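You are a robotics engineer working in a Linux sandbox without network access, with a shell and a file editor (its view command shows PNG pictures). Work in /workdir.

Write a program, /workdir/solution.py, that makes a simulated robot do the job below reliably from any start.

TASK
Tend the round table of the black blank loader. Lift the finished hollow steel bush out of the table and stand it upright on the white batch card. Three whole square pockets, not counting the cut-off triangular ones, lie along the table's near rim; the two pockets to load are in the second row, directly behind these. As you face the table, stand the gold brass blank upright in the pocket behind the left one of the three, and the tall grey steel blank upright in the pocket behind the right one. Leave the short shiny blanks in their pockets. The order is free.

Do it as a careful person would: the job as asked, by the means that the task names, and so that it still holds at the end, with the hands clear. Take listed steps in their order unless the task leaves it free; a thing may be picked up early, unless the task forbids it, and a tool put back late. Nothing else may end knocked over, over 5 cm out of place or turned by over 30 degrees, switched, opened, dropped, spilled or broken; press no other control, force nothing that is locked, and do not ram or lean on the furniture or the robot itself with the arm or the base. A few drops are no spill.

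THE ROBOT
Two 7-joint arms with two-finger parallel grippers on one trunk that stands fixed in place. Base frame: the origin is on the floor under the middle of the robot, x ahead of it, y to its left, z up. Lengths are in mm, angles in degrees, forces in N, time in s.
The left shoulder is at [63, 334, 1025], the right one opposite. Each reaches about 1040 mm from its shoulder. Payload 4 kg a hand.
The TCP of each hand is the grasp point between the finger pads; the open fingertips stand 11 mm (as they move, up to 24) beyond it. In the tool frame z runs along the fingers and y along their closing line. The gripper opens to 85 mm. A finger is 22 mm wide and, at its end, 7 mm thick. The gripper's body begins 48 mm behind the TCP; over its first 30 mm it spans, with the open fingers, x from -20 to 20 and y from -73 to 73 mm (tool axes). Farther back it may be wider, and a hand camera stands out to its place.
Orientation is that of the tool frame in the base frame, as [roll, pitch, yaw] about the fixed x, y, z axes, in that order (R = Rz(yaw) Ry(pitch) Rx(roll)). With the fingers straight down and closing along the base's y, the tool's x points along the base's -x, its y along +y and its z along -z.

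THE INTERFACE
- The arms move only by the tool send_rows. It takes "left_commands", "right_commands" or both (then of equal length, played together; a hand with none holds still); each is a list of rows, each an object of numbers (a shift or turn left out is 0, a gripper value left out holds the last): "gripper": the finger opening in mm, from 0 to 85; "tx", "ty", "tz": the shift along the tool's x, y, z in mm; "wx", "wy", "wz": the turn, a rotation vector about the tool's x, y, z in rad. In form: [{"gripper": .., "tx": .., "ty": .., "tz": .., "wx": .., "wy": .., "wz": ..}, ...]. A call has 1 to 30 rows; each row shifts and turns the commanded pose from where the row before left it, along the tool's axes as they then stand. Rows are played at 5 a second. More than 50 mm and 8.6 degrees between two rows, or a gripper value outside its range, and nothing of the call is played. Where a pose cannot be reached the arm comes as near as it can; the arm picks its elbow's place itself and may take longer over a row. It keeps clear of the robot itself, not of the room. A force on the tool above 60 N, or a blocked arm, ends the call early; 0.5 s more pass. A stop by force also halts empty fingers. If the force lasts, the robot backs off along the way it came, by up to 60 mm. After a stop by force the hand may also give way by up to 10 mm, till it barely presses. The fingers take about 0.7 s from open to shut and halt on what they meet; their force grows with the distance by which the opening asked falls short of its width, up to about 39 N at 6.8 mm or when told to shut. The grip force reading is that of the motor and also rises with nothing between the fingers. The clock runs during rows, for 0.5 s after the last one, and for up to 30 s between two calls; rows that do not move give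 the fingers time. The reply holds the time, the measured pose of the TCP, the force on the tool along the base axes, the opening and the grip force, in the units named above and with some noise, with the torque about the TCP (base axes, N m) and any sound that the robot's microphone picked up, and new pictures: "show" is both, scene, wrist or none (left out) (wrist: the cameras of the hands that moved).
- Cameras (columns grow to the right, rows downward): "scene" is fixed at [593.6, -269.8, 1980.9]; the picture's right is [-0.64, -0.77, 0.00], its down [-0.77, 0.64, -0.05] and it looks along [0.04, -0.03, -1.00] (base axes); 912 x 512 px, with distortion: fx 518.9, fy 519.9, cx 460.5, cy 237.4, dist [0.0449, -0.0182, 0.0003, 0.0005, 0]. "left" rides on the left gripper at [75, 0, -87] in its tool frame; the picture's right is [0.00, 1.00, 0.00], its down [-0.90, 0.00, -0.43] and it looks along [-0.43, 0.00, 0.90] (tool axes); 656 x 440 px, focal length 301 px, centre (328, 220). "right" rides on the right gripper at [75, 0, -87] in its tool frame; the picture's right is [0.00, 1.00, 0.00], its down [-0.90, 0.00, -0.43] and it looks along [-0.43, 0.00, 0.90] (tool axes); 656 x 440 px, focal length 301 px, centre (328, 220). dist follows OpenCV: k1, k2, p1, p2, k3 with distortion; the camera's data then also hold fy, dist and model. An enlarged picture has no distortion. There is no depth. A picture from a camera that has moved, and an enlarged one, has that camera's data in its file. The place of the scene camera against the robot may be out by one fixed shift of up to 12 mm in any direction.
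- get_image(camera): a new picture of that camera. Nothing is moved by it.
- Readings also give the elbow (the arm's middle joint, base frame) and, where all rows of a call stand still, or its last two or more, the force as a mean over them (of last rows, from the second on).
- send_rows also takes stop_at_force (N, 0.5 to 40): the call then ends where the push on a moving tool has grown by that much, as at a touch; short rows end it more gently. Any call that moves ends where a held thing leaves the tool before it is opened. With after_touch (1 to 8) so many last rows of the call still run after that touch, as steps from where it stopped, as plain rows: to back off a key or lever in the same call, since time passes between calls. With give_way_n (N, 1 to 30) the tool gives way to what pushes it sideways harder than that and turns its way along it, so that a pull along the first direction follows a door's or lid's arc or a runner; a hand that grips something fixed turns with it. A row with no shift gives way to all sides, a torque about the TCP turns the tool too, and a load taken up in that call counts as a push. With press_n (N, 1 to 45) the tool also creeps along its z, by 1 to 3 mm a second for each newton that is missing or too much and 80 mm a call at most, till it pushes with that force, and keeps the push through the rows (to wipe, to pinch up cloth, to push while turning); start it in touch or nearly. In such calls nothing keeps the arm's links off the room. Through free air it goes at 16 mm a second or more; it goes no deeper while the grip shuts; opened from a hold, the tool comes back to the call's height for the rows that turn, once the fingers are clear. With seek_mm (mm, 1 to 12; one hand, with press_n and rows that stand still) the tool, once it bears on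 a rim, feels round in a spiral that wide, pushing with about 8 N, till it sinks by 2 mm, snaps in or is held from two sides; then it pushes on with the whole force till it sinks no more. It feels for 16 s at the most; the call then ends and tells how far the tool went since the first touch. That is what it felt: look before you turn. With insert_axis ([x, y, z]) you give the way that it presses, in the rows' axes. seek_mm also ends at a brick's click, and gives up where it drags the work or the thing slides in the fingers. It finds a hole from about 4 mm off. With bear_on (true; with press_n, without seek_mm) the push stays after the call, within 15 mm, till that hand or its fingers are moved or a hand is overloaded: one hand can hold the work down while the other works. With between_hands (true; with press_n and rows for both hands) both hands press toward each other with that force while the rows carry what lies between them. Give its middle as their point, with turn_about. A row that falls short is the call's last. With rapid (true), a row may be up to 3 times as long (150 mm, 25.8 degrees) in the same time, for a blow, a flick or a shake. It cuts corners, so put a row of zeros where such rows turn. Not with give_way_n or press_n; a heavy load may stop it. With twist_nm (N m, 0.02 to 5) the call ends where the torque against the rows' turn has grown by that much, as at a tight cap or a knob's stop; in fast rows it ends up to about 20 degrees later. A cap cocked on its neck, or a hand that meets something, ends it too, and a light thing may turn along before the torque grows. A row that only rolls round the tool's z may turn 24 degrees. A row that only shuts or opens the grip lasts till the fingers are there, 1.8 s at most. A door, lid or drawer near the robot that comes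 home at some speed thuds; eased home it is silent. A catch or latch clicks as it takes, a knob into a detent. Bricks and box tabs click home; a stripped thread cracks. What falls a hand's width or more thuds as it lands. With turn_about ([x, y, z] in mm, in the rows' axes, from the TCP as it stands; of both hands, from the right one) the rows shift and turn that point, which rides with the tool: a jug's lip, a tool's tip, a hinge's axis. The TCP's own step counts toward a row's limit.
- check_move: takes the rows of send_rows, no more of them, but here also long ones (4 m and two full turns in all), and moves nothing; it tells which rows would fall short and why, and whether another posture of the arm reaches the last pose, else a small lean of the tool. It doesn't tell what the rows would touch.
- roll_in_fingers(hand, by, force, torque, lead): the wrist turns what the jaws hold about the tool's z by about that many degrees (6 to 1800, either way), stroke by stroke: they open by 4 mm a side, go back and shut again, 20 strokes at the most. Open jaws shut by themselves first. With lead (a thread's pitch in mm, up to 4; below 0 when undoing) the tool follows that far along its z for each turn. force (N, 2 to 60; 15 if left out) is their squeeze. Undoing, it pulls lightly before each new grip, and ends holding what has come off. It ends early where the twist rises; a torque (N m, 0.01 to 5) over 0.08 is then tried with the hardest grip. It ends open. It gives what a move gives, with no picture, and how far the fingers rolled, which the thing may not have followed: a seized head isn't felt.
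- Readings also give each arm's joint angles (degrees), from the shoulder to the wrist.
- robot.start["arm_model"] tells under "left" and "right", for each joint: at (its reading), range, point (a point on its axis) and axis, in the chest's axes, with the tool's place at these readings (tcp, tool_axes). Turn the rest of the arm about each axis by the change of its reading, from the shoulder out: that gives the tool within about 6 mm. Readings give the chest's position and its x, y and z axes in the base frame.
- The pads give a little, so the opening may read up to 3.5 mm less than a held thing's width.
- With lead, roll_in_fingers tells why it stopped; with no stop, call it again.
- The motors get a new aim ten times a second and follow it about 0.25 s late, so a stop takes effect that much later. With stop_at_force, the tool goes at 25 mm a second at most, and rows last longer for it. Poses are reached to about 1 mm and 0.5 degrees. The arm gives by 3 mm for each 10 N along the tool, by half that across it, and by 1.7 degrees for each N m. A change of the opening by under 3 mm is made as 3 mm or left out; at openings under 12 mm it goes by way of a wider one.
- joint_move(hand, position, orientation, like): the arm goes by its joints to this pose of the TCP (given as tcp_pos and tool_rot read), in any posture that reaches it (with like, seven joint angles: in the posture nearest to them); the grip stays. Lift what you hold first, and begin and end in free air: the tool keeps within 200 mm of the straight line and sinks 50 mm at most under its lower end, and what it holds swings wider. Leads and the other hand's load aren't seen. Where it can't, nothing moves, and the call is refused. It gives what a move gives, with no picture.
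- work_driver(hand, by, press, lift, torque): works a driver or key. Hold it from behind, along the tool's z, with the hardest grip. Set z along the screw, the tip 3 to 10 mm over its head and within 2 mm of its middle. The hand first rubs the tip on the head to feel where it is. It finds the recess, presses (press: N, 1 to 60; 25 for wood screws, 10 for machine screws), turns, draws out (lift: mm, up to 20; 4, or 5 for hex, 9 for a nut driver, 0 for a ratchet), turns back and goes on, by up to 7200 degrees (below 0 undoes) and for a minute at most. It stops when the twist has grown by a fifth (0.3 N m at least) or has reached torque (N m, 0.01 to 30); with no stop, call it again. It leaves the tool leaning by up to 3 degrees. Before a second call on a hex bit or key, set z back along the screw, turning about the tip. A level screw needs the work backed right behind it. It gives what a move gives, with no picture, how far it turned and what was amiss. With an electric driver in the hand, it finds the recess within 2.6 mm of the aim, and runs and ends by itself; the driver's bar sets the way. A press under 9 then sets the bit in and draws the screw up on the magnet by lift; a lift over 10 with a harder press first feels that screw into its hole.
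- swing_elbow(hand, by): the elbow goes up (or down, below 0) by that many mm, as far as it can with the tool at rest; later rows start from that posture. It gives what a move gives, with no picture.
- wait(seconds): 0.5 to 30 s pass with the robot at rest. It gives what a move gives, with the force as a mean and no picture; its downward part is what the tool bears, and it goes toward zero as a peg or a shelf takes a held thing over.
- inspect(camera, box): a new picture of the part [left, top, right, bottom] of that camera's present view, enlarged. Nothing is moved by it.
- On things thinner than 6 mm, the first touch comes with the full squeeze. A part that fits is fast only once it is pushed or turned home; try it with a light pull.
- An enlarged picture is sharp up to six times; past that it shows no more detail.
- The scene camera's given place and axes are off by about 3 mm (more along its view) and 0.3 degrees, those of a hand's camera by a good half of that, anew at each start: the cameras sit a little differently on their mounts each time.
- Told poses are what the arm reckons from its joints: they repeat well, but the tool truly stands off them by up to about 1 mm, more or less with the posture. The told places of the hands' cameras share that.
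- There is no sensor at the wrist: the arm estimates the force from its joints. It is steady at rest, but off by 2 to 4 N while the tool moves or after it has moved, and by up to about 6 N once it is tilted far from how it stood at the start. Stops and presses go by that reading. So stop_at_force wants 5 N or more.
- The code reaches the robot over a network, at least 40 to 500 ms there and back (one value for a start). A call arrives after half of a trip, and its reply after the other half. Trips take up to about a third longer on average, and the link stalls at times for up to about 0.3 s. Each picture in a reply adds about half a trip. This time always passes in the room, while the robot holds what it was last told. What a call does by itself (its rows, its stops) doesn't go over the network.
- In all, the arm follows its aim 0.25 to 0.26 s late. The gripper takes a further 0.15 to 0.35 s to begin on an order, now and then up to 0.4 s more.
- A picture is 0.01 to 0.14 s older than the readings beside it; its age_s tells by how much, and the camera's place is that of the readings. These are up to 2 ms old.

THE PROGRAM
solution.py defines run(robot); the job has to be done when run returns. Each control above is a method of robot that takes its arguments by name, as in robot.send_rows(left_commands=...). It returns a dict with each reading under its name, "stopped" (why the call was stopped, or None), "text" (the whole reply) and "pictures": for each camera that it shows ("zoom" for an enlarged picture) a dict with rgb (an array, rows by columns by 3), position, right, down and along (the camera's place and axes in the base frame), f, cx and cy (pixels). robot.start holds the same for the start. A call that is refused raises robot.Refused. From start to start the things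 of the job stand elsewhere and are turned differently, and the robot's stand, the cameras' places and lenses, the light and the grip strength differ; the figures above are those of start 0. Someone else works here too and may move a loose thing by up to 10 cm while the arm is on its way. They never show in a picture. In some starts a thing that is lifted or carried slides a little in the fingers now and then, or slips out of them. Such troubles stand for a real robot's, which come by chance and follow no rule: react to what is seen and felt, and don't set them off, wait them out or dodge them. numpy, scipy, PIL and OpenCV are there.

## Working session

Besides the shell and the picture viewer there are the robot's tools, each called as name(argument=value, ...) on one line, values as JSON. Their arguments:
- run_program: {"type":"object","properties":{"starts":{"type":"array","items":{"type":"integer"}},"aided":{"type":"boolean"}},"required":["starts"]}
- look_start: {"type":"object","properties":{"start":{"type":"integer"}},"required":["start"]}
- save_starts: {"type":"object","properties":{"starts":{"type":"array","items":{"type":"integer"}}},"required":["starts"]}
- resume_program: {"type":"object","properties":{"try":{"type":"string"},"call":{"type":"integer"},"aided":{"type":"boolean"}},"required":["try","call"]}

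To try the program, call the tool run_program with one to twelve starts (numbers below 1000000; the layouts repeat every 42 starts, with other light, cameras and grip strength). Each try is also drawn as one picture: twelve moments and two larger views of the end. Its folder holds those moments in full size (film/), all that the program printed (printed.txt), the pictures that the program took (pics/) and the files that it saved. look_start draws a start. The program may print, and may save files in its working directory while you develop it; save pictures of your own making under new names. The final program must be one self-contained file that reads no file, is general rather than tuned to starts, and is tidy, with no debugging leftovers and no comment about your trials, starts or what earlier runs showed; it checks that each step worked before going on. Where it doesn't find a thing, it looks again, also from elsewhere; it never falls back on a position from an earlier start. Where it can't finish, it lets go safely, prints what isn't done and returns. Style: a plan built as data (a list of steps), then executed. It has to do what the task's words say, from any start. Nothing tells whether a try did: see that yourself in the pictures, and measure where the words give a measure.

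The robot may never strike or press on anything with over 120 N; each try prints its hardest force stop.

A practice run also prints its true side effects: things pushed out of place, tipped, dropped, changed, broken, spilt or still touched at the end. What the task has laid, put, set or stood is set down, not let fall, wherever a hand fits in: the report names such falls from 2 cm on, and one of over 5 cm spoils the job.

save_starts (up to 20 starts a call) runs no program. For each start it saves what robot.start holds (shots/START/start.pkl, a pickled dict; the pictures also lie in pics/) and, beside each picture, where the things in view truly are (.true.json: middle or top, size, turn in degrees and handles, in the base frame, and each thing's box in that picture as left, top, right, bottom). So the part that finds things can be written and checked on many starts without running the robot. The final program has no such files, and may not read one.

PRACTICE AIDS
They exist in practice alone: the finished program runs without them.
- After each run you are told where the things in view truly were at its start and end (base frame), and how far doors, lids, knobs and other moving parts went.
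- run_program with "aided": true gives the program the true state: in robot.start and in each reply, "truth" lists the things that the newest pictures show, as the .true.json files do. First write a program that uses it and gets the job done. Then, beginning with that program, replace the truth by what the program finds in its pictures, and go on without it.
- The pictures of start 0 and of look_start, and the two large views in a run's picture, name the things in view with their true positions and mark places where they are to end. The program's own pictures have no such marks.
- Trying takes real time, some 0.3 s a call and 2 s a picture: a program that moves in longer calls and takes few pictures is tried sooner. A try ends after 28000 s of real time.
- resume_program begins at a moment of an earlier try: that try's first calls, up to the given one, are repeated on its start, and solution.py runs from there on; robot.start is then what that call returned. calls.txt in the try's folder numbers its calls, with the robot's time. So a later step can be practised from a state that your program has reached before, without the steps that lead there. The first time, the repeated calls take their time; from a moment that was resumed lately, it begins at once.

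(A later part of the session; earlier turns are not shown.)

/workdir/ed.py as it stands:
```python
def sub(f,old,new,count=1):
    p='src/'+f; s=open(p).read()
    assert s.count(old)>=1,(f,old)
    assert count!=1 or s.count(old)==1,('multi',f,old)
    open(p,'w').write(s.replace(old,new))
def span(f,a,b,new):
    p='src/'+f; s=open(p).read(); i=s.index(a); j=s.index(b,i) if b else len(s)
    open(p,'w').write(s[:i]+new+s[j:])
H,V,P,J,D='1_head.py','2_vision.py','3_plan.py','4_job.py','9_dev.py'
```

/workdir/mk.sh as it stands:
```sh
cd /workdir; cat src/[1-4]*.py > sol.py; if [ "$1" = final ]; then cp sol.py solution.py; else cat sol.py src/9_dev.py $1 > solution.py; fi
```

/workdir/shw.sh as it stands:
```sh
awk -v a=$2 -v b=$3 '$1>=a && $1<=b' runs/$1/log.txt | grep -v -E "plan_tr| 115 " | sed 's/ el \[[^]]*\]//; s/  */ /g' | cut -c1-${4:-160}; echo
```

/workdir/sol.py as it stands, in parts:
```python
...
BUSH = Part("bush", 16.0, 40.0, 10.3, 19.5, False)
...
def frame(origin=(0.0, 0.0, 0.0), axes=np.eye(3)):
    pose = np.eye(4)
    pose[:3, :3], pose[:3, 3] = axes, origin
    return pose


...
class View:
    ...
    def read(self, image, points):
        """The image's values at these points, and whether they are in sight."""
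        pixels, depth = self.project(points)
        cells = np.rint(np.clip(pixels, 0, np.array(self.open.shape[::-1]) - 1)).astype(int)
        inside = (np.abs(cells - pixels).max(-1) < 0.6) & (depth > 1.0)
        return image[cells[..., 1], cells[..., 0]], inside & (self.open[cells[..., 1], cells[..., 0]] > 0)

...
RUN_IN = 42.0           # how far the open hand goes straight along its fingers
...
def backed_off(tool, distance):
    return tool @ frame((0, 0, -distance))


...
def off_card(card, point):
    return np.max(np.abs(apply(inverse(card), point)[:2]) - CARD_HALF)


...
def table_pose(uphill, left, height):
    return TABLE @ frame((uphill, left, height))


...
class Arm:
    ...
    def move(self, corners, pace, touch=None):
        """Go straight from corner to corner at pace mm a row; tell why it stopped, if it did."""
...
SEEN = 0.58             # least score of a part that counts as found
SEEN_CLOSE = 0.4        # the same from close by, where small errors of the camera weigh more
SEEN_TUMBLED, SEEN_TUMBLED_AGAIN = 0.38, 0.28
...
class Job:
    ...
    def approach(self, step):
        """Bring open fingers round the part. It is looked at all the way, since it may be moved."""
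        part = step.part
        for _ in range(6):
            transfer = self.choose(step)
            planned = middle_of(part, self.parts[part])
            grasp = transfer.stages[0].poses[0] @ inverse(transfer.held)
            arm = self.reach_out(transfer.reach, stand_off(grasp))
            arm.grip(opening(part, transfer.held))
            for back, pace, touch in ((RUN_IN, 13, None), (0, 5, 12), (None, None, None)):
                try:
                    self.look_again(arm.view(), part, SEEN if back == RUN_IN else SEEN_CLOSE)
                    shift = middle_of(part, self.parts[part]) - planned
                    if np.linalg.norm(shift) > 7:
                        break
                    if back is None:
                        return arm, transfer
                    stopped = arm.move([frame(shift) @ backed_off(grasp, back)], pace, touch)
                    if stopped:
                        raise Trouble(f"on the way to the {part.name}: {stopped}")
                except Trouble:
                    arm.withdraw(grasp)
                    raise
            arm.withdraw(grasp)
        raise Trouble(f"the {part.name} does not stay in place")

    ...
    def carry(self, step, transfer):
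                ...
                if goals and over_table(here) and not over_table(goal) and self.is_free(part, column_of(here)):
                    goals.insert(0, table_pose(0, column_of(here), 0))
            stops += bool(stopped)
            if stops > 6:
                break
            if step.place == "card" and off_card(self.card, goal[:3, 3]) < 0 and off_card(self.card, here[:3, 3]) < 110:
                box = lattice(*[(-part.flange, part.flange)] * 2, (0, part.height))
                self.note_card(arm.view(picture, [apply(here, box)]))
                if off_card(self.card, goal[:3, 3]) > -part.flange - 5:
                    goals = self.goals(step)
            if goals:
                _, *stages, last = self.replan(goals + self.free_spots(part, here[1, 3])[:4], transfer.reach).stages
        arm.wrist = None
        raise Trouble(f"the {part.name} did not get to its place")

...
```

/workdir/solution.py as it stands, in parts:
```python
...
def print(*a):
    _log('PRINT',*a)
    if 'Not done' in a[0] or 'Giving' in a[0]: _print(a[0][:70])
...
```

```bash
cd /workdir && python - <<'E'
from ed import *
sub(J,"SEEN_CLOSE = 0.4 ","SEEN_CLOSE = 0.3 ")
sub(J,"for back, pace, touch in ((RUN_IN, 13, None), (0, 5, 12), (None, None, None)):","for back in (RUN_IN, 0, None):")
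sub(J,"stopped = arm.move([frame(shift) @ backed_off(grasp, back)], pace, touch)","stopped = arm.move([frame(shift) @ backed_off(grasp, back)], pace=5, touch=11)")
sub(J,"if off_card(self.card, goal[:3, 3]) > -part.flange - 5:","if np.linalg.norm((goal - self.card)[:2, 3]) > 13:")
E
sh mk.sh && python -c "import ast;ast.parse(open('solution.py').read())" && awk 'length>120' sol.py; grep -n "def approach" -A28 sol.py
```

```text
1275:    def approach(self, step):
1276-        """Bring open fingers round the part. It is looked at all the way, since it may be moved."""
1277-        part = step.part
1278-        for _ in range(6):
1279-            transfer = self.choose(step)
1280-            planned = middle_of(part, self.parts[part])
1281-            grasp = transfer.stages[0].poses[0] @ inverse(transfer.held)
1282-            arm = self.reach_out(transfer.reach, stand_off(grasp))
1283-            arm.grip(opening(part, transfer.held))
1284-            for back in (RUN_IN, 0, None):
1285-                try:
1286-                    self.look_again(arm.view(), part, SEEN if back == RUN_IN else SEEN_CLOSE)
1287-                    shift = middle_of(part, self.parts[part]) - planned
1288-                    if np.linalg.norm(shift) > 7:
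1289-                        break
1290-                    if back is None:
1291-                        return arm, transfer
1292-                    stopped = arm.move([frame(shift) @ backed_off(grasp, back)], pace=5, touch=11)
1293-                    if stopped:
1294-                        raise Trouble(f"on the way to the {part.name}: {stopped}")
1295-                except Trouble:
1296-                    arm.withdraw(grasp)
1297-                    raise
1298-            arm.withdraw(grasp)
1299-        raise Trouble(f"the {part.name} does not stay in place")
1300-
1301-    def turn_round(self, arm, transfer):
1302-        """Bring a lying part into a better lie, hardly lifting it."""
1303-        arm.grip(0)
```

run_program(starts=[107,108,109,110,111,112,113,126,127,128,129,130], aided=true)

```text
start 107: the program ran to its end; ended at 521 s after 324 calls; force stops 0; side effects: none; picture: runs/016_start107/film.png
truly, at the start (base frame, mm): turned bush middle [739.0, -315.0, 932.0], turned 0.0 degrees; batch card middle [570.0, 15.0, 821.0], turned 90.0 degrees; steel blank middle [574.0, 102.0, 850.0], turned -173.0 degrees; second loading pocket top [757.0, -502.0, 916.0], turned -180.0 degrees; brass blank middle [588.0, 272.0, 860.0], turned -126.0 degrees; first loading pocket top [757.0, -318.0, 916.0], turned -180.0 degrees
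truly, at the end (base frame, mm): turned bush middle [568.0, 12.0, 842.0], turned 7.0 degrees; batch card middle [570.0, 15.0, 821.0], turned 90.0 degrees; steel blank middle [748.0, -501.0, 945.0], turned -168.0 degrees; second loading pocket top [757.0, -502.0, 916.0], turned -180.0 degrees; brass blank middle [745.0, -317.0, 954.0], turned -5.0 degrees; first loading pocket top [757.0, -318.0, 916.0], turned -180.0 degrees

start 108: the program ran to its end; ended at 367 s after 220 calls; force stops 0; side effects: none; picture: runs/016_start108/film.png
truly, at the start (base frame, mm): turned bush middle [739.0, -265.0, 932.0], turned 0.0 degrees; batch card middle [574.0, 139.0, 821.0], turned 34.0 degrees; steel blank middle [570.0, 241.0, 850.0], turned 0.0 degrees; second loading pocket top [757.0, -452.0, 916.0], turned -180.0 degrees; brass blank middle [555.0, 304.0, 860.0], turned -107.0 degrees; first loading pocket top [757.0, -268.0, 916.0], turned -180.0 degrees
truly, at the end (base frame, mm): turned bush middle [575.0, 142.0, 842.0], turned 7.0 degrees; batch card middle [574.0, 139.0, 821.0], turned 34.0 degrees; steel blank middle [749.0, -450.0, 945.0], turned -99.0 degrees; second loading pocket top [757.0, -452.0, 916.0], turned -180.0 degrees; brass blank middle [747.0, -266.0, 955.0], turned -116.0 degrees; first loading pocket top [757.0, -268.0, 916.0], turned -180.0 degrees

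start 109: the program ran to its end; ended at 294 s after 218 calls; force stops 0; side effects: none; picture: runs/016_start109/film.png
truly, at the start (base frame, mm): turned bush middle [789.0, -265.0, 932.0], turned 0.0 degrees; batch card middle [620.0, 50.0, 821.0], turned 90.0 degrees; steel blank middle [601.0, 167.0, 850.0], turned -25.0 degrees; second loading pocket top [807.0, -452.0, 916.0], turned -180.0 degrees; brass blank middle [600.0, 266.0, 860.0], turned 173.0 degrees; first loading pocket top [807.0, -268.0, 916.0], turned -180.0 degrees
truly, at the end (base frame, mm): turned bush middle [618.0, 50.0, 842.0], turned 20.0 degrees; batch card middle [620.0, 50.0, 821.0], turned 90.0 degrees; steel blank middle [800.0, -452.0, 946.0], turned -67.0 degrees; second loading pocket top [807.0, -452.0, 916.0], turned -180.0 degrees; brass blank middle [783.0, -267.0, 951.0], turned 168.0 degrees; first loading pocket top [807.0, -268.0, 916.0], turned -180.0 degrees

start 110: the program ran to its end; ended at 335 s after 216 calls; force stops 0; side effects: none; picture: runs/016_start110/film.png
truly, at the start (base frame, mm): turned bush middle [739.0, -265.0, 932.0], turned 0.0 degrees; batch card middle [570.0, 52.0, 821.0], turned 90.0 degrees; steel blank middle [566.0, 142.0, 850.0], turned -79.0 degrees; second loading pocket top [757.0, -452.0, 916.0], turned -180.0 degrees; brass blank middle [558.0, 326.0, 860.0], turned -167.0 degrees; first loading pocket top [757.0, -268.0, 916.0], turned -180.0 degrees
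truly, at the end (base frame, mm): turned bush middle [569.0, 45.0, 842.0], turned -10.0 degrees; batch card middle [570.0, 52.0, 821.0], turned 90.0 degrees; steel blank middle [750.0, -451.0, 946.0], turned -139.0 degrees; second loading pocket top [757.0, -452.0, 916.0], turned -180.0 degrees; brass blank middle [747.0, -270.0, 955.0], turned -178.0 degrees; first loading pocket top [757.0, -268.0, 916.0], turned -180.0 degrees

start 111: the program ran to its end; ended at 308 s after 218 calls; force stops 0; side effects: none; picture: runs/016_start111/film.png
truly, at the start (base frame, mm): turned bush middle [789.0, -265.0, 932.0], turned 0.0 degrees; batch card middle [633.0, 155.0, 821.0], turned -4.0 degrees; steel blank middle [620.0, 250.0, 850.0], turned 0.0 degrees; second loading pocket top [807.0, -452.0, 916.0], turned -180.0 degrees; brass blank middle [614.0, 308.0, 860.0], turned -65.0 degrees; first loading pocket top [807.0, -268.0, 916.0], turned -180.0 degrees
truly, at the end (base frame, mm): turned bush middle [635.0, 157.0, 842.0], turned 21.0 degrees; batch card middle [633.0, 155.0, 821.0], turned -4.0 degrees; steel blank middle [799.0, -452.0, 945.0], turned -60.0 degrees; second loading pocket top [807.0, -452.0, 916.0], turned -180.0 degrees; brass blank middle [796.0, -267.0, 955.0], turned -70.0 degrees; first loading pocket top [807.0, -268.0, 916.0], turned -180.0 degrees

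start 112: the program ran to its end; ended at 329 s after 217 calls; force stops 0; side effects: none; picture: runs/016_start112/film.png
truly, at the start (base frame, mm): turned bush middle [739.0, -215.0, 932.0], turned 0.0 degrees; batch card middle [562.0, 188.0, 821.0], turned 2.0 degrees; steel blank middle [574.0, 298.0, 850.0], turned -138.0 degrees; second loading pocket top [757.0, -402.0, 916.0], turned -180.0 degrees; brass blank middle [558.0, 361.0, 860.0], turned 175.0 degrees; first loading pocket top [757.0, -218.0, 916.0], turned -180.0 degrees
truly, at the end (base frame, mm): turned bush middle [560.0, 186.0, 842.0], turned -12.0 degrees; batch card middle [562.0, 188.0, 821.0], turned 2.0 degrees; steel blank middle [749.0, -403.0, 945.0], turned 125.0 degrees; second loading pocket top [757.0, -402.0, 916.0], turned -180.0 degrees; brass blank middle [746.0, -220.0, 955.0], turned 164.0 degrees; first loading pocket top [757.0, -218.0, 916.0], turned -180.0 degrees

start 113: the program ran to its end; ended at 300 s after 224 calls; force stops 0; side effects: none; picture: runs/016_start113/film.png
truly, at the start (base frame, mm): turned bush middle [739.0, -315.0, 932.0], turned 0.0 degrees; batch card middle [570.0, 8.0, 821.0], turned 90.0 degrees; steel blank middle [596.0, 164.0, 850.0], turned 5.0 degrees; second loading pocket top [757.0, -502.0, 916.0], turned -180.0 degrees; brass blank middle [582.0, 230.0, 860.0], turned 169.0 degrees; first loading pocket top [757.0, -318.0, 916.0], turned -180.0 degrees
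truly, at the end (base frame, mm): turned bush middle [568.0, 9.0, 842.0], turned 6.0 degrees; batch card middle [570.0, 8.0, 821.0], turned 90.0 degrees; steel blank middle [749.0, -502.0, 945.0], turned -52.0 degrees; second loading pocket top [757.0, -502.0, 916.0], turned 180.0 degrees; brass blank middle [746.0, -318.0, 955.0], turned 153.0 degrees; first loading pocket top [757.0, -318.0, 916.0], turned 180.0 degrees

start 126: the program ran to its end; ended at 301 s after 218 calls; force stops 0; side effects: none; picture: runs/016_start126/film.png
truly, at the start (base frame, mm): turned bush middle [739.0, -265.0, 932.0], turned 0.0 degrees; batch card middle [570.0, 37.0, 821.0], turned 90.0 degrees; steel blank middle [576.0, 154.0, 850.0], turned 87.0 degrees; second loading pocket top [757.0, -452.0, 916.0], turned -180.0 degrees; brass blank middle [573.0, 232.0, 860.0], turned -13.0 degrees; first loading pocket top [757.0, -268.0, 916.0], turned -180.0 degrees
truly, at the end (base frame, mm): turned bush middle [572.0, 40.0, 842.0], turned -15.0 degrees; batch card middle [570.0, 37.0, 821.0], turned 90.0 degrees; steel blank middle [750.0, -455.0, 945.0], turned 28.0 degrees; second loading pocket top [757.0, -452.0, 916.0], turned -180.0 degrees; brass blank middle [747.0, -269.0, 955.0], turned -23.0 degrees; first loading pocket top [757.0, -268.0, 916.0], turned -180.0 degrees

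start 127: the program ran to its end; ended at 451 s after 290 calls; force stops 0; side effects: none; picture: runs/016_start127/film.png
truly, at the start (base frame, mm): turned bush middle [739.0, -265.0, 932.0], turned 0.0 degrees; batch card middle [570.0, 55.0, 821.0], turned 90.0 degrees; steel blank middle [590.0, 197.0, 850.0], turned 26.0 degrees; second loading pocket top [757.0, -452.0, 916.0], turned -180.0 degrees; brass blank middle [571.0, 322.0, 860.0], turned 77.0 degrees; first loading pocket top [757.0, -268.0, 916.0], turned -180.0 degrees
truly, at the end (base frame, mm): turned bush middle [570.0, 53.0, 842.0], turned 2.0 degrees; batch card middle [570.0, 55.0, 821.0], turned 90.0 degrees; steel blank middle [749.0, -451.0, 945.0], turned -33.0 degrees; second loading pocket top [757.0, -452.0, 916.0], turned -180.0 degrees; brass blank middle [747.0, -267.0, 955.0], turned 112.0 degrees; first loading pocket top [757.0, -268.0, 916.0], turned -180.0 degrees

start 128: the program ran to its end; ended at 288 s after 216 calls; force stops 0; side effects: none; picture: runs/016_start128/film.png
truly, at the start (base frame, mm): turned bush middle [739.0, -265.0, 932.0], turned 0.0 degrees; batch card middle [570.0, 51.0, 821.0], turned 90.0 degrees; steel blank middle [577.0, 146.0, 850.0], turned 126.0 degrees; second loading pocket top [757.0, -452.0, 916.0], turned -180.0 degrees; brass blank middle [568.0, 267.0, 860.0], turned -140.0 degrees; first loading pocket top [757.0, -268.0, 916.0], turned -180.0 degrees
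truly, at the end (base frame, mm): turned bush middle [565.0, 51.0, 842.0], turned 6.0 degrees; batch card middle [570.0, 51.0, 821.0], turned 90.0 degrees; steel blank middle [749.0, -449.0, 945.0], turned 66.0 degrees; second loading pocket top [757.0, -452.0, 916.0], turned -180.0 degrees; brass blank middle [733.0, -268.0, 951.0], turned -152.0 degrees

start 129: the program ran to its end; ended at 362 s after 218 calls; force stops 0; side effects: none; picture: runs/016_start129/film.png
truly, at the start (base frame, mm): turned bush middle [789.0, -265.0, 932.0], turned 0.0 degrees; batch card middle [619.0, 27.0, 821.0], turned 89.0 degrees; steel blank middle [638.0, 183.0, 850.0], turned -115.0 degrees; second loading pocket top [807.0, -452.0, 916.0], turned -180.0 degrees; brass blank middle [642.0, 328.0, 860.0], turned -95.0 degrees; first loading pocket top [807.0, -268.0, 916.0], turned -180.0 degrees
truly, at the end (base frame, mm): turned bush middle [621.0, 29.0, 842.0], turned 20.0 degrees; batch card middle [619.0, 27.0, 821.0], turned 89.0 degrees; steel blank middle [798.0, -452.0, 945.0], turned -139.0 degrees; second loading pocket top [807.0, -452.0, 916.0], turned -180.0 degrees; brass blank middle [796.0, -269.0, 955.0], turned -100.0 degrees; first loading pocket top [807.0, -268.0, 916.0], turned -180.0 degrees

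start 130: the program ran to its end; ended at 432 s after 257 calls; force stops 0; side effects: none; picture: runs/016_start130/film.png
truly, at the start (base frame, mm): turned bush middle [739.0, -265.0, 932.0], turned 0.0 degrees; batch card middle [573.0, 130.0, 821.0], turned 75.0 degrees; steel blank middle [563.0, 311.0, 850.0], turned -36.0 degrees; second loading pocket top [757.0, -452.0, 916.0], turned -180.0 degrees; brass blank middle [580.0, 406.0, 860.0], turned 85.0 degrees; first loading pocket top [757.0, -268.0, 916.0], turned -180.0 degrees
truly, at the end (base frame, mm): turned bush middle [575.0, 128.0, 842.0], turned 10.0 degrees; batch card middle [573.0, 130.0, 821.0], turned 75.0 degrees; steel blank middle [749.0, -455.0, 945.0], turned -95.0 degrees; second loading pocket top [757.0, -452.0, 916.0], turned -180.0 degrees; brass blank middle [747.0, -268.0, 955.0], turned 83.0 degrees; first loading pocket top [757.0, -268.0, 916.0], turned -180.0 degrees
```

```bash
cd /workdir; python lg.py runs/016_* | cut -c1-170 | grep -v swings
```

```text
== runs/016_start107
  44.9 CHOSE steel blank right up [-183.7 511.8 -96. ] [ 0. -92. 0.] 12.4
  95.0  held pic 17 0.92 d [ 13.   -0.3 -12.6] ang 0.8 #48 at [-206.5  201.6  -36.6] [ 11.7   0.4 -12.4] tilt 0/0
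 101.5 CHOSE steel blank right up [-195.7 215.4 -96. ] [ 0. -92. 0.] 13.7
 154.6 CHOSE bush right up [-15.2 92.5 -4.1] [-203. -325. -96.] 13.5
 221.3 CHOSE brass blank right up [-171.1 678. -96. ] [ 0. 92. 0.] 9.3
 276.0  #177 [-180.7  132.4   36.3] az 44 ln 63 F [ 0.7 -6.3 -2.8] STOP  the held thing left the tool; the 
 278.1 MOVED brass blank [-228. 121. -79.] [-223. 123. -81.] 90 -66.0
 279.8 PRINT brass blank to the left pocket: the brass blank slipped out of the fingers
 341.8 CHOSE brass blank right down [-187.4 136.5 -81. ] [-203. 125. -96.] 15.6
 386.6 CHOSE brass blank right up [-203.3 125.6 -96. ] [ 0. 92. 0.] 9.1
 441.0 CHOSE bush right up [-206. -324.2 -96. ] [-189.5 421.8 -94. ] 12.9
   steel blank [ -1.2 -91. 30.3] 15 brass blank [-1.8 93. 39.8] 15 bush [-2. -3. 21.] 0
== runs/016_start108
  43.3 CHOSE steel blank right up [-189.9 599.3 -96. ] [ 0. -92. 0.] 14.8
 134.9 CHOSE bush right up [-11.7 95.6 -3.1] [-203. -325. -96.] 14.7
 203.5 CHOSE brass blank right up [-205.9 664.1 -96. ] [ 0. 92. 0.] 8.9
 226.2 MOVED brass blank [-202. 664. -56.] [-204. 667. -56.] 0 -106.0
 281.7 CHOSE bush right up [-201.4 -322.5 -96. ] [-184.6 498.2 -94. ] 12.4
   steel blank [ -0.2 -90. 30.1] 15 brass blank [ 0.4 94. 40.3] 15 bush [ 1. 3. 21.] 0
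== runs/016_start109
  38.3 CHOSE steel blank right up [-208.2 527.3 -96. ] [ 0. -92. 0.] 8.5
  54.6 MOVED steel blank [-206. 527. -66.] [-160. 518. -66.] 0 -31.0
  56.0 MOVED steel blank [-160. 518. -66.] [-126. 511. -66.] 0 -31.0
  58.0 CHOSE steel blank right up [-124.5 510.2 -96. ] [ 0. -92. 0.] 9.3
 112.7 CHOSE bush right up [-12. 95. -3.2] [-203. -325. -96.] 9.6
 162.7 CHOSE brass blank right up [-206.2 625. -96. ] [ 0. 92. 0.] 6.4
 224.1 CHOSE bush right up [-202.7 -324.4 -96. ] [-189.1 409.8 -94. ] 8.6
   steel blank [ 1. -92. 30.8] 15 brass blank [-14.1 93. 40. ] 15 bush [-2. 0. 21.] 0
== runs/016_start110
  38.5 CHOSE steel blank right up [-192. 500. -96.] [ 0. -92. 0.] 12.7
 116.4 CHOSE bush right up [-12.7 95.8 -3.4] [-203. -325. -96.] 14.2
 178.6 CHOSE brass blank right up [-197.8 688.4 -96. ] [ 0. 92. 0.] 9.0
 251.5 CHOSE bush right up [-201.8 -326.3 -96. ] [-188. 407.5 -94. ] 12.7
   steel blank [ 1. -91. 30.8] 15 brass blank [ 0.4 90. 40.3] 15 bush [-1. -7. 21.] 0
== runs/016_start111
  38.8 CHOSE steel blank right up [-185.2 611.4 -96. ] [ 0. -92. 0.] 10.9
 115.1 CHOSE bush right up [-12.6 95.6 -3.4] [-203. -325. -96.] 9.9
 169.0 CHOSE brass blank right up [-191.8 667.3 -96. ] [ 0. 92. 0.] 7.3
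 233.5 CHOSE bush right up [-202.9 -325.6 -96. ] [-171.5 516.2 -94. ] 9.6
   steel blank [ -0.2 -92. 30.1] 15 brass blank [-0.5 93. 40.5] 15 bush [ 2. 2. 21.] 0
== runs/016_start112
  38.6 CHOSE steel blank right up [-184.6 608.4 -96. ] [ 0. -92. 0.] 14.4
 120.3 CHOSE bush right up [-13.3 93.8 -3.6] [-203. -325. -96.] 14.8
 176.3 CHOSE brass blank right up [-198.5 671.5 -96. ] [ 0. 92. 0.] 9.2
 242.6 CHOSE bush right up [-203.6 -325.8 -96. ] [-196.2 498.6 -94. ] 12.8
   steel blank [ -0.2 -93. 30.1] 15 brass blank [-0.5 90. 40.5] 15 bush [-2. -2. 21.] 0
== runs/016_start113
  51.4 CHOSE steel blank right up [-162.1 574.5 -96. ] [ 0. -92. 0.] 13.2
 123.7 CHOSE bush right up [-13.3 95.2 -3.6] [-203. -325. -96.] 13.7
 173.2 CHOSE brass blank right up [-173.4 639.5 -96. ] [ 0. 92. 0.] 9.3
 234.1 CHOSE bush right up [-204.1 -322.9 -96. ] [-187.6 418.8 -94. ] 13.0
   steel blank [ -0.2 -92. 30.1] 15 brass blank [-0.5 92. 40.5] 15 bush [-2. 1. 21.] 0
== runs/016_start126
  40.5 CHOSE steel blank right up [-181.7 517.1 -96. ] [ 0. -92. 0.] 13.0
 111.2 CHOSE bush right up [-11.8 96.4 -3.2] [-203. -325. -96.] 14.6
 165.4 CHOSE brass blank right up [-185. 593.6 -96. ] [ 0. 92. 0.] 8.8
 225.4 CHOSE bush right up [-201.2 -326.2 -96. ] [-186.9 400. -94. ] 13.3
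   steel blank [ 0.7 -95. 29.8] 15 brass blank [ 0.4 91. 40.3] 15 bush [ 2. 3. 21.] 0
== runs/016_start127
  40.7 CHOSE steel blank right up [-166.1 554.4 -96. ] [ 0. -92. 0.] 13.1
 120.7 CHOSE bush right up [-15.1 92.8 -4. ] [-203. -325. -96.] 14.4
 170.2  held pic 44 0.97 d [  3.   -0.5 -11.7] ang 0.0 #106 at [-210.7 -220.7  -41.3] [  2.3  -0.5 -11.2] tilt 0/0
 177.0 CHOSE brass blank right up [-189.6 676.4 -96. ] [ 0. 92. 0.] 9.2
 225.7  #149 [-188.   131.2   30. ] az 50 ln 63 F [ 0.2  2.3 -0.6] STOP  the held thing left the tool; the 
 229.1 PRINT brass blank to the left pocket: the brass blank slipped out of the fingers
 274.0 CHOSE brass blank right up [-198.6 137. -96. ] [ 0. 92. 0.] 8.2
 304.2  held pic 74 0.83 d [  0.5  -0.  -10.5] ang 0.2 #188 at [-210.   142.   -41.3] [  0.1   0.1 -11.2] tilt 0/0
 311.4 CHOSE brass blank right up [-204.2 137.8 -96. ] [ 0. 92. 0.] 8.3
 351.9 CHOSE bush right up [-201.2 -220.8 -96. ] [-189.9 411.2 -94. ] 12.8
 370.2  held pic 96 0.95 d [ -1.9   0.6 -11. ] ang 0.0 #236 at [-211.5 -136.   -54.7] [ -2.3  -0.4 -10.8] tilt 0/0
 376.9 CHOSE bush right up [-206.3 -134.6 -96. ] [-189.9 411.2 -94. ] 12.5
   steel blank [ -0.2 -91. 30.1] 15 brass blank [ 0.4 93. 40.3] 15 bush [ 0. -2. 21.] 0
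== runs/016_start128
  35.9 CHOSE steel blank right up [-185. 506.7 -96. ] [ 0. -92. 0.] 12.7
 106.7 CHOSE bush right up [-11.7 94.8 -3.1] [-203. -325. -96.] 14.3
 159.9 CHOSE brass blank right up [-188. 628.7 -96. ] [ 0. 92. 0.] 8.7
 222.2 CHOSE bush right up [-202.8 -324.5 -96. ] [-191.8 409.8 -94. ] 12.7
   steel blank [ -0.2 -89. 30.1] 15 brass blank [-14.1 92. 40. ] 15 bush [-5. 0. 21.] 0
== runs/016_start129
  42.4 CHOSE steel blank right up [-170.3 542.6 -96. ] [ 0. -92. 0.] 9.2
 129.3 CHOSE bush right up [-14.5 93.3 -3.9] [-203. -325. -96.] 9.7
 191.6 CHOSE brass blank right up [-168.2 682.3 -96. ] [ 0. 92. 0.] 8.7
 270.9 CHOSE bush right up [-203.9 -324.4 -96. ] [-188. 387.2 -94. ] 8.8
   steel blank [ -1.2 -92. 30.3] 15 brass blank [-0.5 91. 40.5] 15 bush [ 2. 2. 21.] 0
== runs/016_start130
  40.3 CHOSE steel blank right up [-194.5 668.5 -96. ] [ 0. -92. 0.] 14.1
  61.0 MOVED steel blank [-194. 671. -66.] [-190. 666. -66.] 0 -36.0
  62.6 MOVED steel blank [-190. 666. -66.] [-133. 603. -66.] 0 -25.0
  65.3 CHOSE steel blank right up [-135.6 602.6 -96. ] [ 0. -92. 0.] 14.1
 142.5 CHOSE bush right up [-11.8 96.7 -3.2] [-203. -325. -96.] 14.8
 205.9 CHOSE brass blank left up [-181.9 770.3 -96. ] [ 0. 92. 0.] 11.5
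 235.0 CHOSE brass blank left up [-178.4 764.3 -96. ] [ 0. 92. 0.] 11.4
 250.6  held pic 57 0.77 d [  1.2  -0.7 -11. ] ang 0.0 #140 at [-206.2  687.6  -43. ] [  2.5  -0.4 -11.3] tilt 0/0
 257.8 CHOSE brass blank left up [-202.4 682.3 -96. ] [ 0. 92. 0.] 11.0
 324.8 CHOSE bush right up [-202.4 -324.1 -96. ] [-184.2 486.6 -94. ] 12.5
   steel blank [ -0.2 -95. 30.1] 15 brass blank [ 0.4 92. 40.3] 15 bush [ 2. -2. 21.] 0
```

```bash
cd /workdir && cat s1.py; python s1.py runs/008_* runs/009_* runs/010_* runs/013_* runs/014_* runs/015_* runs/016_* 2>&1 | cut -c1-220
```

```text
import sys,re,glob,pickle,numpy as np
np.set_printoptions(suppress=True,precision=0,linewidth=200)
N={'steel blank':'steel blank','brass blank':'brass blank','bush':'turned bush'}
for d in sys.argv[1:]:
    try: L=open(d+'/log.txt').read().split('\n')
    except: continue
    for k,l in enumerate(L):
        m=re.search(r'the (steel blank|brass blank|bush) slipped out',l)
        if not m: continue
        at=[x for x in L[:k] if 'HELDERR' in x or 'left the tool' in x][-1]
        pos=re.search(r'send \d+ (\[.*?\])',at).group(1)
        out=''
        nx=[re.search(r'pic (\d+)',x) for x in L[k:k+400] if 'pic' in x]
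        seen=[]
        for p in sorted({int(x.group(1)) for x in nx})[:3]:
            c=pickle.load(open(f'{d}/q{p:03d}.pkl','rb')); t=c['truth'][N[m.group(1)]]
            seen.append('%s t%d'%(np.array(t['centre'])-c['O'],t['tilt']))
        print(d[5:],m.group(1),pos,'->',seen[0],'|',seen[-1])
008_start16 bush [-210.1   87.9   19.1] -> [-191.  100.  -76.] t0 | [-159.  186.  -76.] t0
008_start2 brass blank [-179.1   88.6   42.2] -> [-204.   47.  -81.] t90 | [-204.   47.  -81.] t90
008_start24 steel blank [-214.3  231.3  -12.5] -> [-205.  281.  -66.] t0 | [-205.  281.  -66.] t0
008_start4 bush [-24.8  88.4  66.9] -> [-14.  95.  17.] t15 | [-14.  95.  17.] t15
008_start4 brass blank [-215.1  229.7  -26.4] -> [-202.  291.  -56.] t0 | [-202.  291.  -56.] t0
010_start0 steel blank [-209.   -40.7   34.3] -> [-204.  -44.  -66.] t0 | [-208.   30.  -66.] t0
010_start0 bush [-193.8  131.8   48. ] -> [-242.  176.  -78.] t96 | [-242.  176.  -78.] t96
010_start24 steel blank [-206.5  -41.8   34.8] -> [-211.  -49.  -66.] t0 | [-211.  -49.  -66.] t0
010_start24 bush [-207.3  -28.5  -33.3] -> [-180.  -24.  -76.] t0 | [-180.  -24.  -76.] t0
010_start28 brass blank [-210.5  145.3   36.1] -> [-217.  407.  -81.] t90 | [-217.  407.  -81.] t90
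010_start5 brass blank [-161.7  143.2   35. ] -> [-173.  143.  -56.] t0 | [-173.  143.  -56.] t0
013_start0 bush [-203.9  134.4  -15.6] -> [-193.  121.  -76.] t0 | [-193.  121.  -76.] t0
013_start12 bush [-81.7 102.9  58.5] -> [-98.  84.   2.] t77 | [-98.  84.   2.] t77
013_start28 bush [-80.9 105.7  49.9] -> [-100.   77.    1.] t76 | [-100.   77.    1.] t76
014_start92 brass blank [-188.1  134.    27.6] -> [-199.  141.  -56.] t0 | [-199.  141.  -56.] t0
014_start94 bush [-206.5 -311.   -38.3] -> [-215. -309.  -76.] t0 | [-215. -309.  -76.] t0
015_start101 bush [-207.5 -303.1  -41.2] -> [-213. -284.  -76.] t0 | [-213. -284.  -76.] t0
015_start95 bush [-207.5  -37.8  -42.3] -> [-215.  -19.  -76.] t0 | [-215.  -19.  -76.] t0
016_start107 brass blank [-180.7  132.4   36.3] -> [-223.  123.  -81.] t90 | [-223.  123.  -81.] t90
016_start127 brass blank [-188.   131.2   30. ] -> [-197.  138.  -56.] t0 | [-197.  138.  -56.] t0
```

```bash
cd /workdir && sh shw.sh 016_start107 266 282 230; sh shw.sh 016_start127 218 232 230; sh shw.sh 016_start130 205 237 230
```

```text
 266.5 #169 r send 3 [-208.4 310.4 -41.2] az 55 ln 63 g 29.6 F [ 1.6 -5.8 -7.5] q [-17 48 -24 128 52 -45 6] HELDERR [-2.9 0.1 -0.1] tilt 0/0 
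 266.5 find_held pic 71 0.80 d [-0.1 -0.1 -0.3] ang 0.0 (0.3s)
 269.1 #171 r send 6 [-207.6 219.8 -41.9] az 55 ln 63 g 29.6 F [ 3.8 -7.4 -7.3] q [-32 48 -24 126 73 -44 -3] HELDERR [-2.2 -0. 0.6] tilt 0/0 
 269.1 find_held pic 72 0.91 d [-0.2 0.3 -0.1] ang 0.0 (0.3s)
 271.9 #173 r send 6 [-208.1 131.3 -41.4] az 50 ln 63 g 29.6 F [ 0.9 -5. -6.7] q [-42 47 -21 125 85 -46 -9] HELDERR [-2.6 0.3 0.1] tilt 1/0 
 271.9 find_held pic 73 0.90 d [-0.3 0.2 -0.1] ang 0.0 (0.3s)
 273.7 #175 r send 2 [-209.1 131.3 -10.7] az 50 ln 63 g 29.6 F [ 0.4 -4.9 -8.1] q [-43 42 -22 125 88 -46 -16] HELDERR [-2.6 0.3 0.4] tilt 0/0 
 273.7 find_held pic 74 0.92 d [-0.3 0.1 -0.7] ang 0.0 (0.3s)
 276.0 #177 r send 10 [-180.7 132.4 36.3] az 44 ln 63 g 0.0 F [ 0.7 -6.3 -2.8] q [-41 35 -24 124 81 -43 -23] HELDERR [ -65.9 24.7 -105.7] tilt 80/0 STOP the held thing left the tool; the comma 
 278.1 MOVED brass blank [-228. 121. -79.] [-223. 123. -81.] 90 -66.0
 278.1 #179 r send 1 [-180.9 132.5 36.2] az 44 ln 63 g 49.5 F [ 0.7 -5.9 -2.7] q [-41 35 -24 124 81 -43 -23] 
 279.8 #180 r send 5 [-181.4 132.3 106. ] az 44 ln 63 g 49.5 F [ 0.6 -5.8 -2.3] q [-43 24 -26 121 93 -44 -42] 
 279.8 PRINT brass blank to the left pocket: the brass blank slipped out of the fingers

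 219.5 #143 r send 6 [-208.1 212.9 -45. ] az 50 ln 63 g 29.6 F [ 1.5 2.2 -4.7] q [-16 46 -15 132 54 -53 4] HELDERR [-0.5 -0.2 1.7] tilt 0/0 
 219.5 find_held pic 60 0.87 d [-0.2 0.4 -0. ] ang 0.5 (0.3s)
 222.0 #145 r send 6 [-207.8 131.1 -43.9] az 50 ln 63 g 29.6 F [ 0.7 2. -4. ] q [-29 46 -13 129 72 -52 -3] HELDERR [-0.6 -0.4 1.6] tilt 0/0 
 222.0 find_held pic 61 0.88 d [-0.3 0.5 -0.5] ang 0.2 (0.3s)
 223.8 #147 r send 2 [-208.3 131.5 -14.8] az 50 ln 63 g 29.6 F [-0.2 1.9 -5.2] q [-30 41 -14 129 74 -51 -9] HELDERR [-0.5 0.3 1.5] tilt 0/0 
 223.8 find_held pic 62 0.94 d [-0.3 -0. 0.8] ang 0.2 (0.3s)
 225.7 #149 r send 10 [-188. 131.2 30. ] az 50 ln 63 g 0.0 F [ 0.2 2.3 -0.6] q [-30 34 -16 124 81 -48 -23] HELDERR [-10.3 11.1 -84.3] tilt 0/0 STOP the held thing left the tool; the comma 
 227.5 #151 r send 1 [-187.9 131.2 30.2] az 50 ln 63 g 50.3 F [ 0.5 2.5 -0.3] q [-30 34 -16 124 81 -48 -23] 
 229.1 #152 r send 5 [-187.5 131. 100.4] az 50 ln 63 g 50.3 F [0.9 1.5 0.6] q [-31 24 -17 121 91 -49 -41] 
 229.1 PRINT brass blank to the left pocket: the brass blank slipped out of the fingers
 232.0 #153 r send 10 [-337.1 -1.5 283.8] az 0 ln 50 g 50.3 F [ 0.3 1.6 -0.1] q [ -59 -30 -18 116 133 -57 -127] 

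 205.9 #119 r send 9 [-270.9 -312.7 24. ] az -10 ln 56 g 52.1 F [1.4 3.5 0.1] q [-76 31 -22 124 67 -32 -23] 
 205.9 find_card pic 50 0.33 [-190.2 -307.6] err [ -8.6 -796.2 1. ] (0.2s)
 205.9 find_upright pic 50 bush 15 0.85 [-202.4 -324.1 -76. ] ax [0. 0. 1.] err [-0.8 2.4 0. ] (0.2s)
 205.9 CHOSE brass blank left up [-181.9 770.3 -96. ] [ 0. 92. 0.] 11.5
 212.8 #122 r send 4 [-335.3 -2.5 284.1] az -1 ln 50 g 52.1 F [0.4 1.1 0. ] q [ -80 -34 -25 116 123 -70 -116] 
 214.8 #123 r swin 0 [-335.1 -2.5 284.4] az 0 ln 50 g 52.1 F [-0.2 2.5 0.4] q [ -51 -28 -16 116 138 -53 -132] 
 223.8 #124 r join 0 [-335.8 -2.1 283.9] az 0 ln 50 g 52.1 F [-0.3 1.7 1.1] q [ 0 -27 7 117 -3 40 8] 
 228.7 #125 l join 0 [-158. 759.5 103.9] az 10 ln 60 g 85.1 F [0. 2.2 1.1] q [ 0 13 6 132 -6 -25 2] 
 231.6 #126 l send 7 [-241.9 811.4 14.7] az -35 ln 63 g 85.1 F [-0.5 2.3 -0.3] q [-54 36 -4 122 97 -61 -24] 
 233.1 #127 l send 1 [-241.5 811.1 14.6] az -35 ln 63 g 50.5 F [-0.4 2.3 -0.3] q [-54 36 -4 122 97 -61 -24] 
 233.1 find_upright pic 51 brass blank 15 0.83 [-178.4 764.3 -56. ] ax [0. 0. 1.] err [-0.4 -0.4 0. ] (0.2s)
 235.0 #129 l send 2 [-241.3 811.1 14.7] az -35 ln 63 g 50.5 F [-0.2 2.1 -0.7] q [-54 36 -4 122 97 -61 -24] 
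 235.0 CHOSE brass blank left up [-178.4 764.3 -96. ] [ 0. 92. 0.] 11.4
 236.6 #130 l send 1 [-238.2 805.8 14.5] az -35 ln 63 g 50.5 F [-1.2 3. -0.4] q [-53 37 -5 122 97 -60 -24] 
 236.6 find_upright pic 52 brass blank 15 0.82 [-178.1 764.1 -56. ] ax [0. 0. 1.] err [-0.2 -0.6 0. ] (0.2s)
```

```bash
cd /workdir && cat d2.py; sed -n 90,96p runs/013_start12/calls.txt
cat > d3.py <<'E'

_fl=Job.find_loader
def _fl2(s):
    _fl(s); s.parts[BUSH]=table_pose(-60,103,26)
Job.find_loader=_fl2
E
sh mk.sh d3.py
```

```text
# ---- practice of the recovery: each part is let go once on its way over the rim or the table
_D={'rng':None,'arm':False,'n':{}}
_send=Arm.send
class _Drop(Exception): pass
def _s(s,rows,**o):
    j=_S['job']
    if _D['arm'] and j.holding and 'tx' in rows[0] and not o:
        part=j.holding.part; P=s.pose.copy()
        for i,r in enumerate(rows):
            P=P@frame((r['tx'],r['ty'],r['tz']),Rotation.from_rotvec([r['wx'],r['wy'],r['wz']]).as_matrix()); f=(P@j.holding.held)[:3,3]
            if f[2]>-50 and ((f[0]>_D['x']) if not _D['out'] else (f[0]<_D['x'])):
                r['gripper']=2*part.radius+6.0; _log('FORCED drop',f); _send(s,rows[:i+3]); raise _Drop()
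    return _send(s,rows,**o)
Arm.send=_s
_carry=Job.carry
def _cr(s,step,tr):
    if _D['rng'] is None: _D['rng']=np.random.default_rng(int(abs(s.robot.start['left_tcp_pos'][0]*10)))
    rng=_D['rng']; _D['x']=rng.choice([rng.uniform(-200,-160),rng.uniform(-150,-25)]); _D['arm']=step.part not in _D['n']; _D['out']=over_table(tr.stages[0].poses[0])
    if step.part==BUSH: _D['x']+=25
    try: return _carry(s,step,tr)
    except _Drop: _D['arm']=False; _D['n'][step.part]=1; s.lose()
    finally: _D['arm']=False
Job.carry=_cr
ROUNDS=1; ATTEMPTS=7
90 157.5 s send_rows
91 157.7 s get_image
92 159.6 s send_rows
93 161.3 s send_rows
94 164.5 s send_rows
95 165.4 s send_rows
96 173.4 s joint_move
```

resume_program(try="013_start12", call=96, aided=true)

```text
start 12: the program ran to its end; ended at 679 s after 267 calls; force stops 0; side effects: none; picture: runs/017_start12/film.png
truly, at the start (base frame, mm): turned bush middle [739.0, -265.0, 932.0], turned 0.0 degrees; batch card middle [560.0, 151.0, 821.0], turned -2.0 degrees; steel blank middle [583.0, 275.0, 850.0], turned -36.0 degrees; second loading pocket top [757.0, -452.0, 916.0], turned -180.0 degrees; brass blank middle [568.0, 430.0, 860.0], turned -75.0 degrees; first loading pocket top [757.0, -268.0, 916.0], turned -180.0 degrees
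truly, at the end (base frame, mm): turned bush middle [559.0, 151.0, 842.0], turned -39.0 degrees; batch card middle [560.0, 151.0, 821.0], turned -2.0 degrees; steel blank middle [748.0, -453.0, 945.0], turned -82.0 degrees; second loading pocket top [757.0, -452.0, 916.0], turned -180.0 degrees; brass blank middle [749.0, -270.0, 956.0], turned -79.0 degrees; first loading pocket top [757.0, -268.0, 916.0], turned -180.0 degrees
```

```bash
cd /workdir && python lg.py runs/017_* | cut -c1-170; sh mk.sh
```

```text
== runs/017_start12
 350.6 CHOSE bush right down [-78. 88.3 -5.4] [-203. -325. -96.] 32.7
 377.7  held pic 28 0.60 d [-31.5  -0.8  -2.2] ang 0.0 #84 at [-118.1   84.    40.4] [-0.1  0.2  6.3] tilt 66/77
 377.7 PRINT bush to the ledge: the bush has slid off the pads
 391.2 CHOSE bush right up [-86.8 83.3 -23.2] [-203. -325. -96.] 14.1
 454.4 CHOSE brass blank left up [-191.3 789.7 -96. ] [ 0. 92. 0.] 12.0
 490.6  held pic 52 0.80 d [ -0.3  -0.  -10.3] ang 0.0 #149 at [-198.1  792.9  -43.8] [ -1.5   0.2 -10.5] tilt 0/0
 497.3 CHOSE brass blank left up [-193.4 789.5 -96. ] [ 0. 92. 0.] 12.0
 561.7 CHOSE bush right up [-204.5 -325.5 -96. ] [-198.5 515.9 -94. ] 12.0
   swings 6 qmin [ -83.  -48.  -42.   69. -164.  -71. -131.] qmax [ 62.  60.  39. 135. 137.  53. 175.]
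   steel blank [ -1.2 -93. 30.3] 15 brass blank [ 2.6 90. 40.7] 15 bush [-1. 0. 21.] 0
```

```bash
cd /workdir && cp -r src src_016 && sh mk.sh final && awk 'length>120' solution.py; wc -l solution.py; python - <<'E'
import ast,re,collections
s=open('solution.py').read(); t=ast.parse(s)
words=collections.Counter(re.findall(r'[A-Za-z_]\w*',s))
names=set()
for n in ast.walk(t):
    if isinstance(n,(ast.FunctionDef,ast.ClassDef)): names.add(n.name)
    if isinstance(n,ast.Name) and isinstance(n.ctx,ast.Store): names.add(n.id)
    if isinstance(n,ast.Attribute) and isinstance(n.ctx,ast.Store): names.add(n.attr)
    if isinstance(n,ast.alias): names.add(n.asname or n.name)
print('once:',[n for n in names if words[n]<2])
for f in ast.walk(t):
    if isinstance(f,ast.FunctionDef):
        st={n.id for n in ast.walk(f) if isinstance(n,ast.Name) and isinstance(n.ctx,ast.Store)}|{a.arg for a in f.args.args}
        ld={n.id for n in ast.walk(f) if isinstance(n,ast.Name) and isinstance(n.ctx,ast.Load)}
        u=[x for x in st-ld if x not in('_','self')]
        if u: print(f.name,u)
E
grep -n -i -E "truth|open\(|pickle|trial|start [0-9]|earlier|debug|TODO|print\(" solution.py; grep -n "#" solution.py | cut -c1-160
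```

```text
1484 solution.py
once: []
1453:                print(f"{step.part.name} to the {step.place}: {trouble}")
1480:        print(f"Giving up: {trouble}")
1484:            print(f"Not done: {step.part.name} to the {step.place}")
23:# The loader's build. The round table slopes toward the robot; a grid plate with a pin on each
24:# crossing stands over its floor. A level ledge runs in front of it, a curved guard round its sides.
37:# ---------------------------------------------------------------- geometry
122:# ---------------------------------------------------------------- vision
149:        # Each edge as a vector at twice its normal's angle, so that its sign plays no part.
518:# ---------------------------------------------------------------- planning
522:LEAST_SPAN, MOST_SPAN = 256.0, 650.0    # from shoulder to wrist
523:LANE = -203.0           # parts travel along this line of the ledge
524:HOVER = 10.0            # this high over it
525:SKIM = PLATE_TOP + 8    # and this high over the pockets' floor
526:CLEARANCE = 2.0         # least room round the hand
527:RUN_IN = 42.0           # how far the open hand goes straight along its fingers
531:# A stage is a straight stretch of a part's way; it ends with a look at the part in the fingers.
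534:# How an arm reaches out: with its wrist bent "up" from the forearm or "down".
710:    # A flange may reach under the plate, so the part goes to the pocket's middle first.
735:    # A part that slides down would drag the card along, so stages are short there and do not end over its edge.
881:# ---------------------------------------------------------------- the robot
891:# Poses in free air with their joint angles, for each arm with its wrist bent down or up.
952:            # Rows go on from the commanded pose, which the measured one only scatters round.
992:# ---------------------------------------------------------------- the job
994:# A step puts a part in a place; one that only makes way for another step is void once that is done.
997:LAY_BY = -325.0         # where on the lane a part waits: out of the others' way, and well clear of the table
998:HAND_OVER = 225.0       # where on the lane both hands reach with ease
1000:# The bush has to make room for the brass blank, and on the card it would stand in that blank's way.
1008:# Places to look from: hand, position, heading and lean.
1018:SEEN = 0.58             # least score of a part that counts as found
1019:SEEN_CLOSE = 0.3        # the same from close by, where small errors of the camera weigh more
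1024:HARD = 16.0             # the cost of a transfer that takes an arm near its limits
1025:ATTEMPTS = 12           # for each step
1026:ROUNDS = 3              # through the plan
1028:# A part in a hand: its pose in the tool frame, and how far off the hand's camera sees that pose.
1036:        self.parts = {}                         # where each part was last seen
1037:        self.missing = {STEEL, BRASS, BUSH}     # parts that have to be looked for
1040:        self.working = "right"                  # the arm that has the turn
1042:    # ----- looking
1169:    # ----- moving with an empty hand
1209:    # ----- where parts go
1273:    # ----- handling
1314:        # The part still rests and the fingers centre it, so it can be off one way only; the rest is the camera's error.
1421:    # ----- the steps
```

run_program(starts=[131,132])

```text
start 131: the program ran to its end; ended at 478 s after 271 calls; force stops 0; side effects: none; picture: runs/018_start131/film.png
truly, at the start (base frame, mm): turned bush middle [739.0, -215.0, 932.0], turned 0.0 degrees; batch card middle [570.0, 95.0, 821.0], turned 90.0 degrees; steel blank middle [558.0, 193.0, 850.0], turned 71.0 degrees; second loading pocket top [757.0, -402.0, 916.0], turned -180.0 degrees; brass blank middle [539.0, 355.0, 860.0], turned -112.0 degrees; first loading pocket top [757.0, -218.0, 916.0], turned -180.0 degrees
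truly, at the end (base frame, mm): turned bush middle [572.0, 92.0, 842.0], turned -53.0 degrees; batch card middle [570.0, 95.0, 821.0], turned 90.0 degrees; steel blank middle [749.0, -404.0, 945.0], turned 5.0 degrees; second loading pocket top [757.0, -402.0, 916.0], turned -180.0 degrees; brass blank middle [747.0, -219.0, 955.0], turned -122.0 degrees; first loading pocket top [757.0, -218.0, 916.0], turned -180.0 degrees

start 132: the program ran to its end; ended at 358 s after 248 calls; force stops 0; side effects: none; picture: runs/018_start132/film.png
truly, at the start (base frame, mm): turned bush middle [739.0, -315.0, 932.0], turned 0.0 degrees; batch card middle [625.0, 76.0, 821.0], turned 173.0 degrees; steel blank middle [551.0, 286.0, 850.0], turned -9.0 degrees; second loading pocket top [757.0, -502.0, 916.0], turned -180.0 degrees; brass blank middle [555.0, 356.0, 860.0], turned 24.0 degrees; first loading pocket top [757.0, -318.0, 916.0], turned -180.0 degrees
truly, at the end (base frame, mm): turned bush middle [622.0, 74.0, 842.0], turned -6.0 degrees; batch card middle [625.0, 76.0, 821.0], turned 173.0 degrees; steel blank middle [752.0, -504.0, 946.0], turned -51.0 degrees; second loading pocket top [757.0, -502.0, 916.0], turned -180.0 degrees; brass blank middle [747.0, -320.0, 955.0], turned 10.0 degrees; first loading pocket top [757.0, -318.0, 916.0], turned -180.0 degrees
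steel blank to the right pocket: the steel blank is not where it was
```

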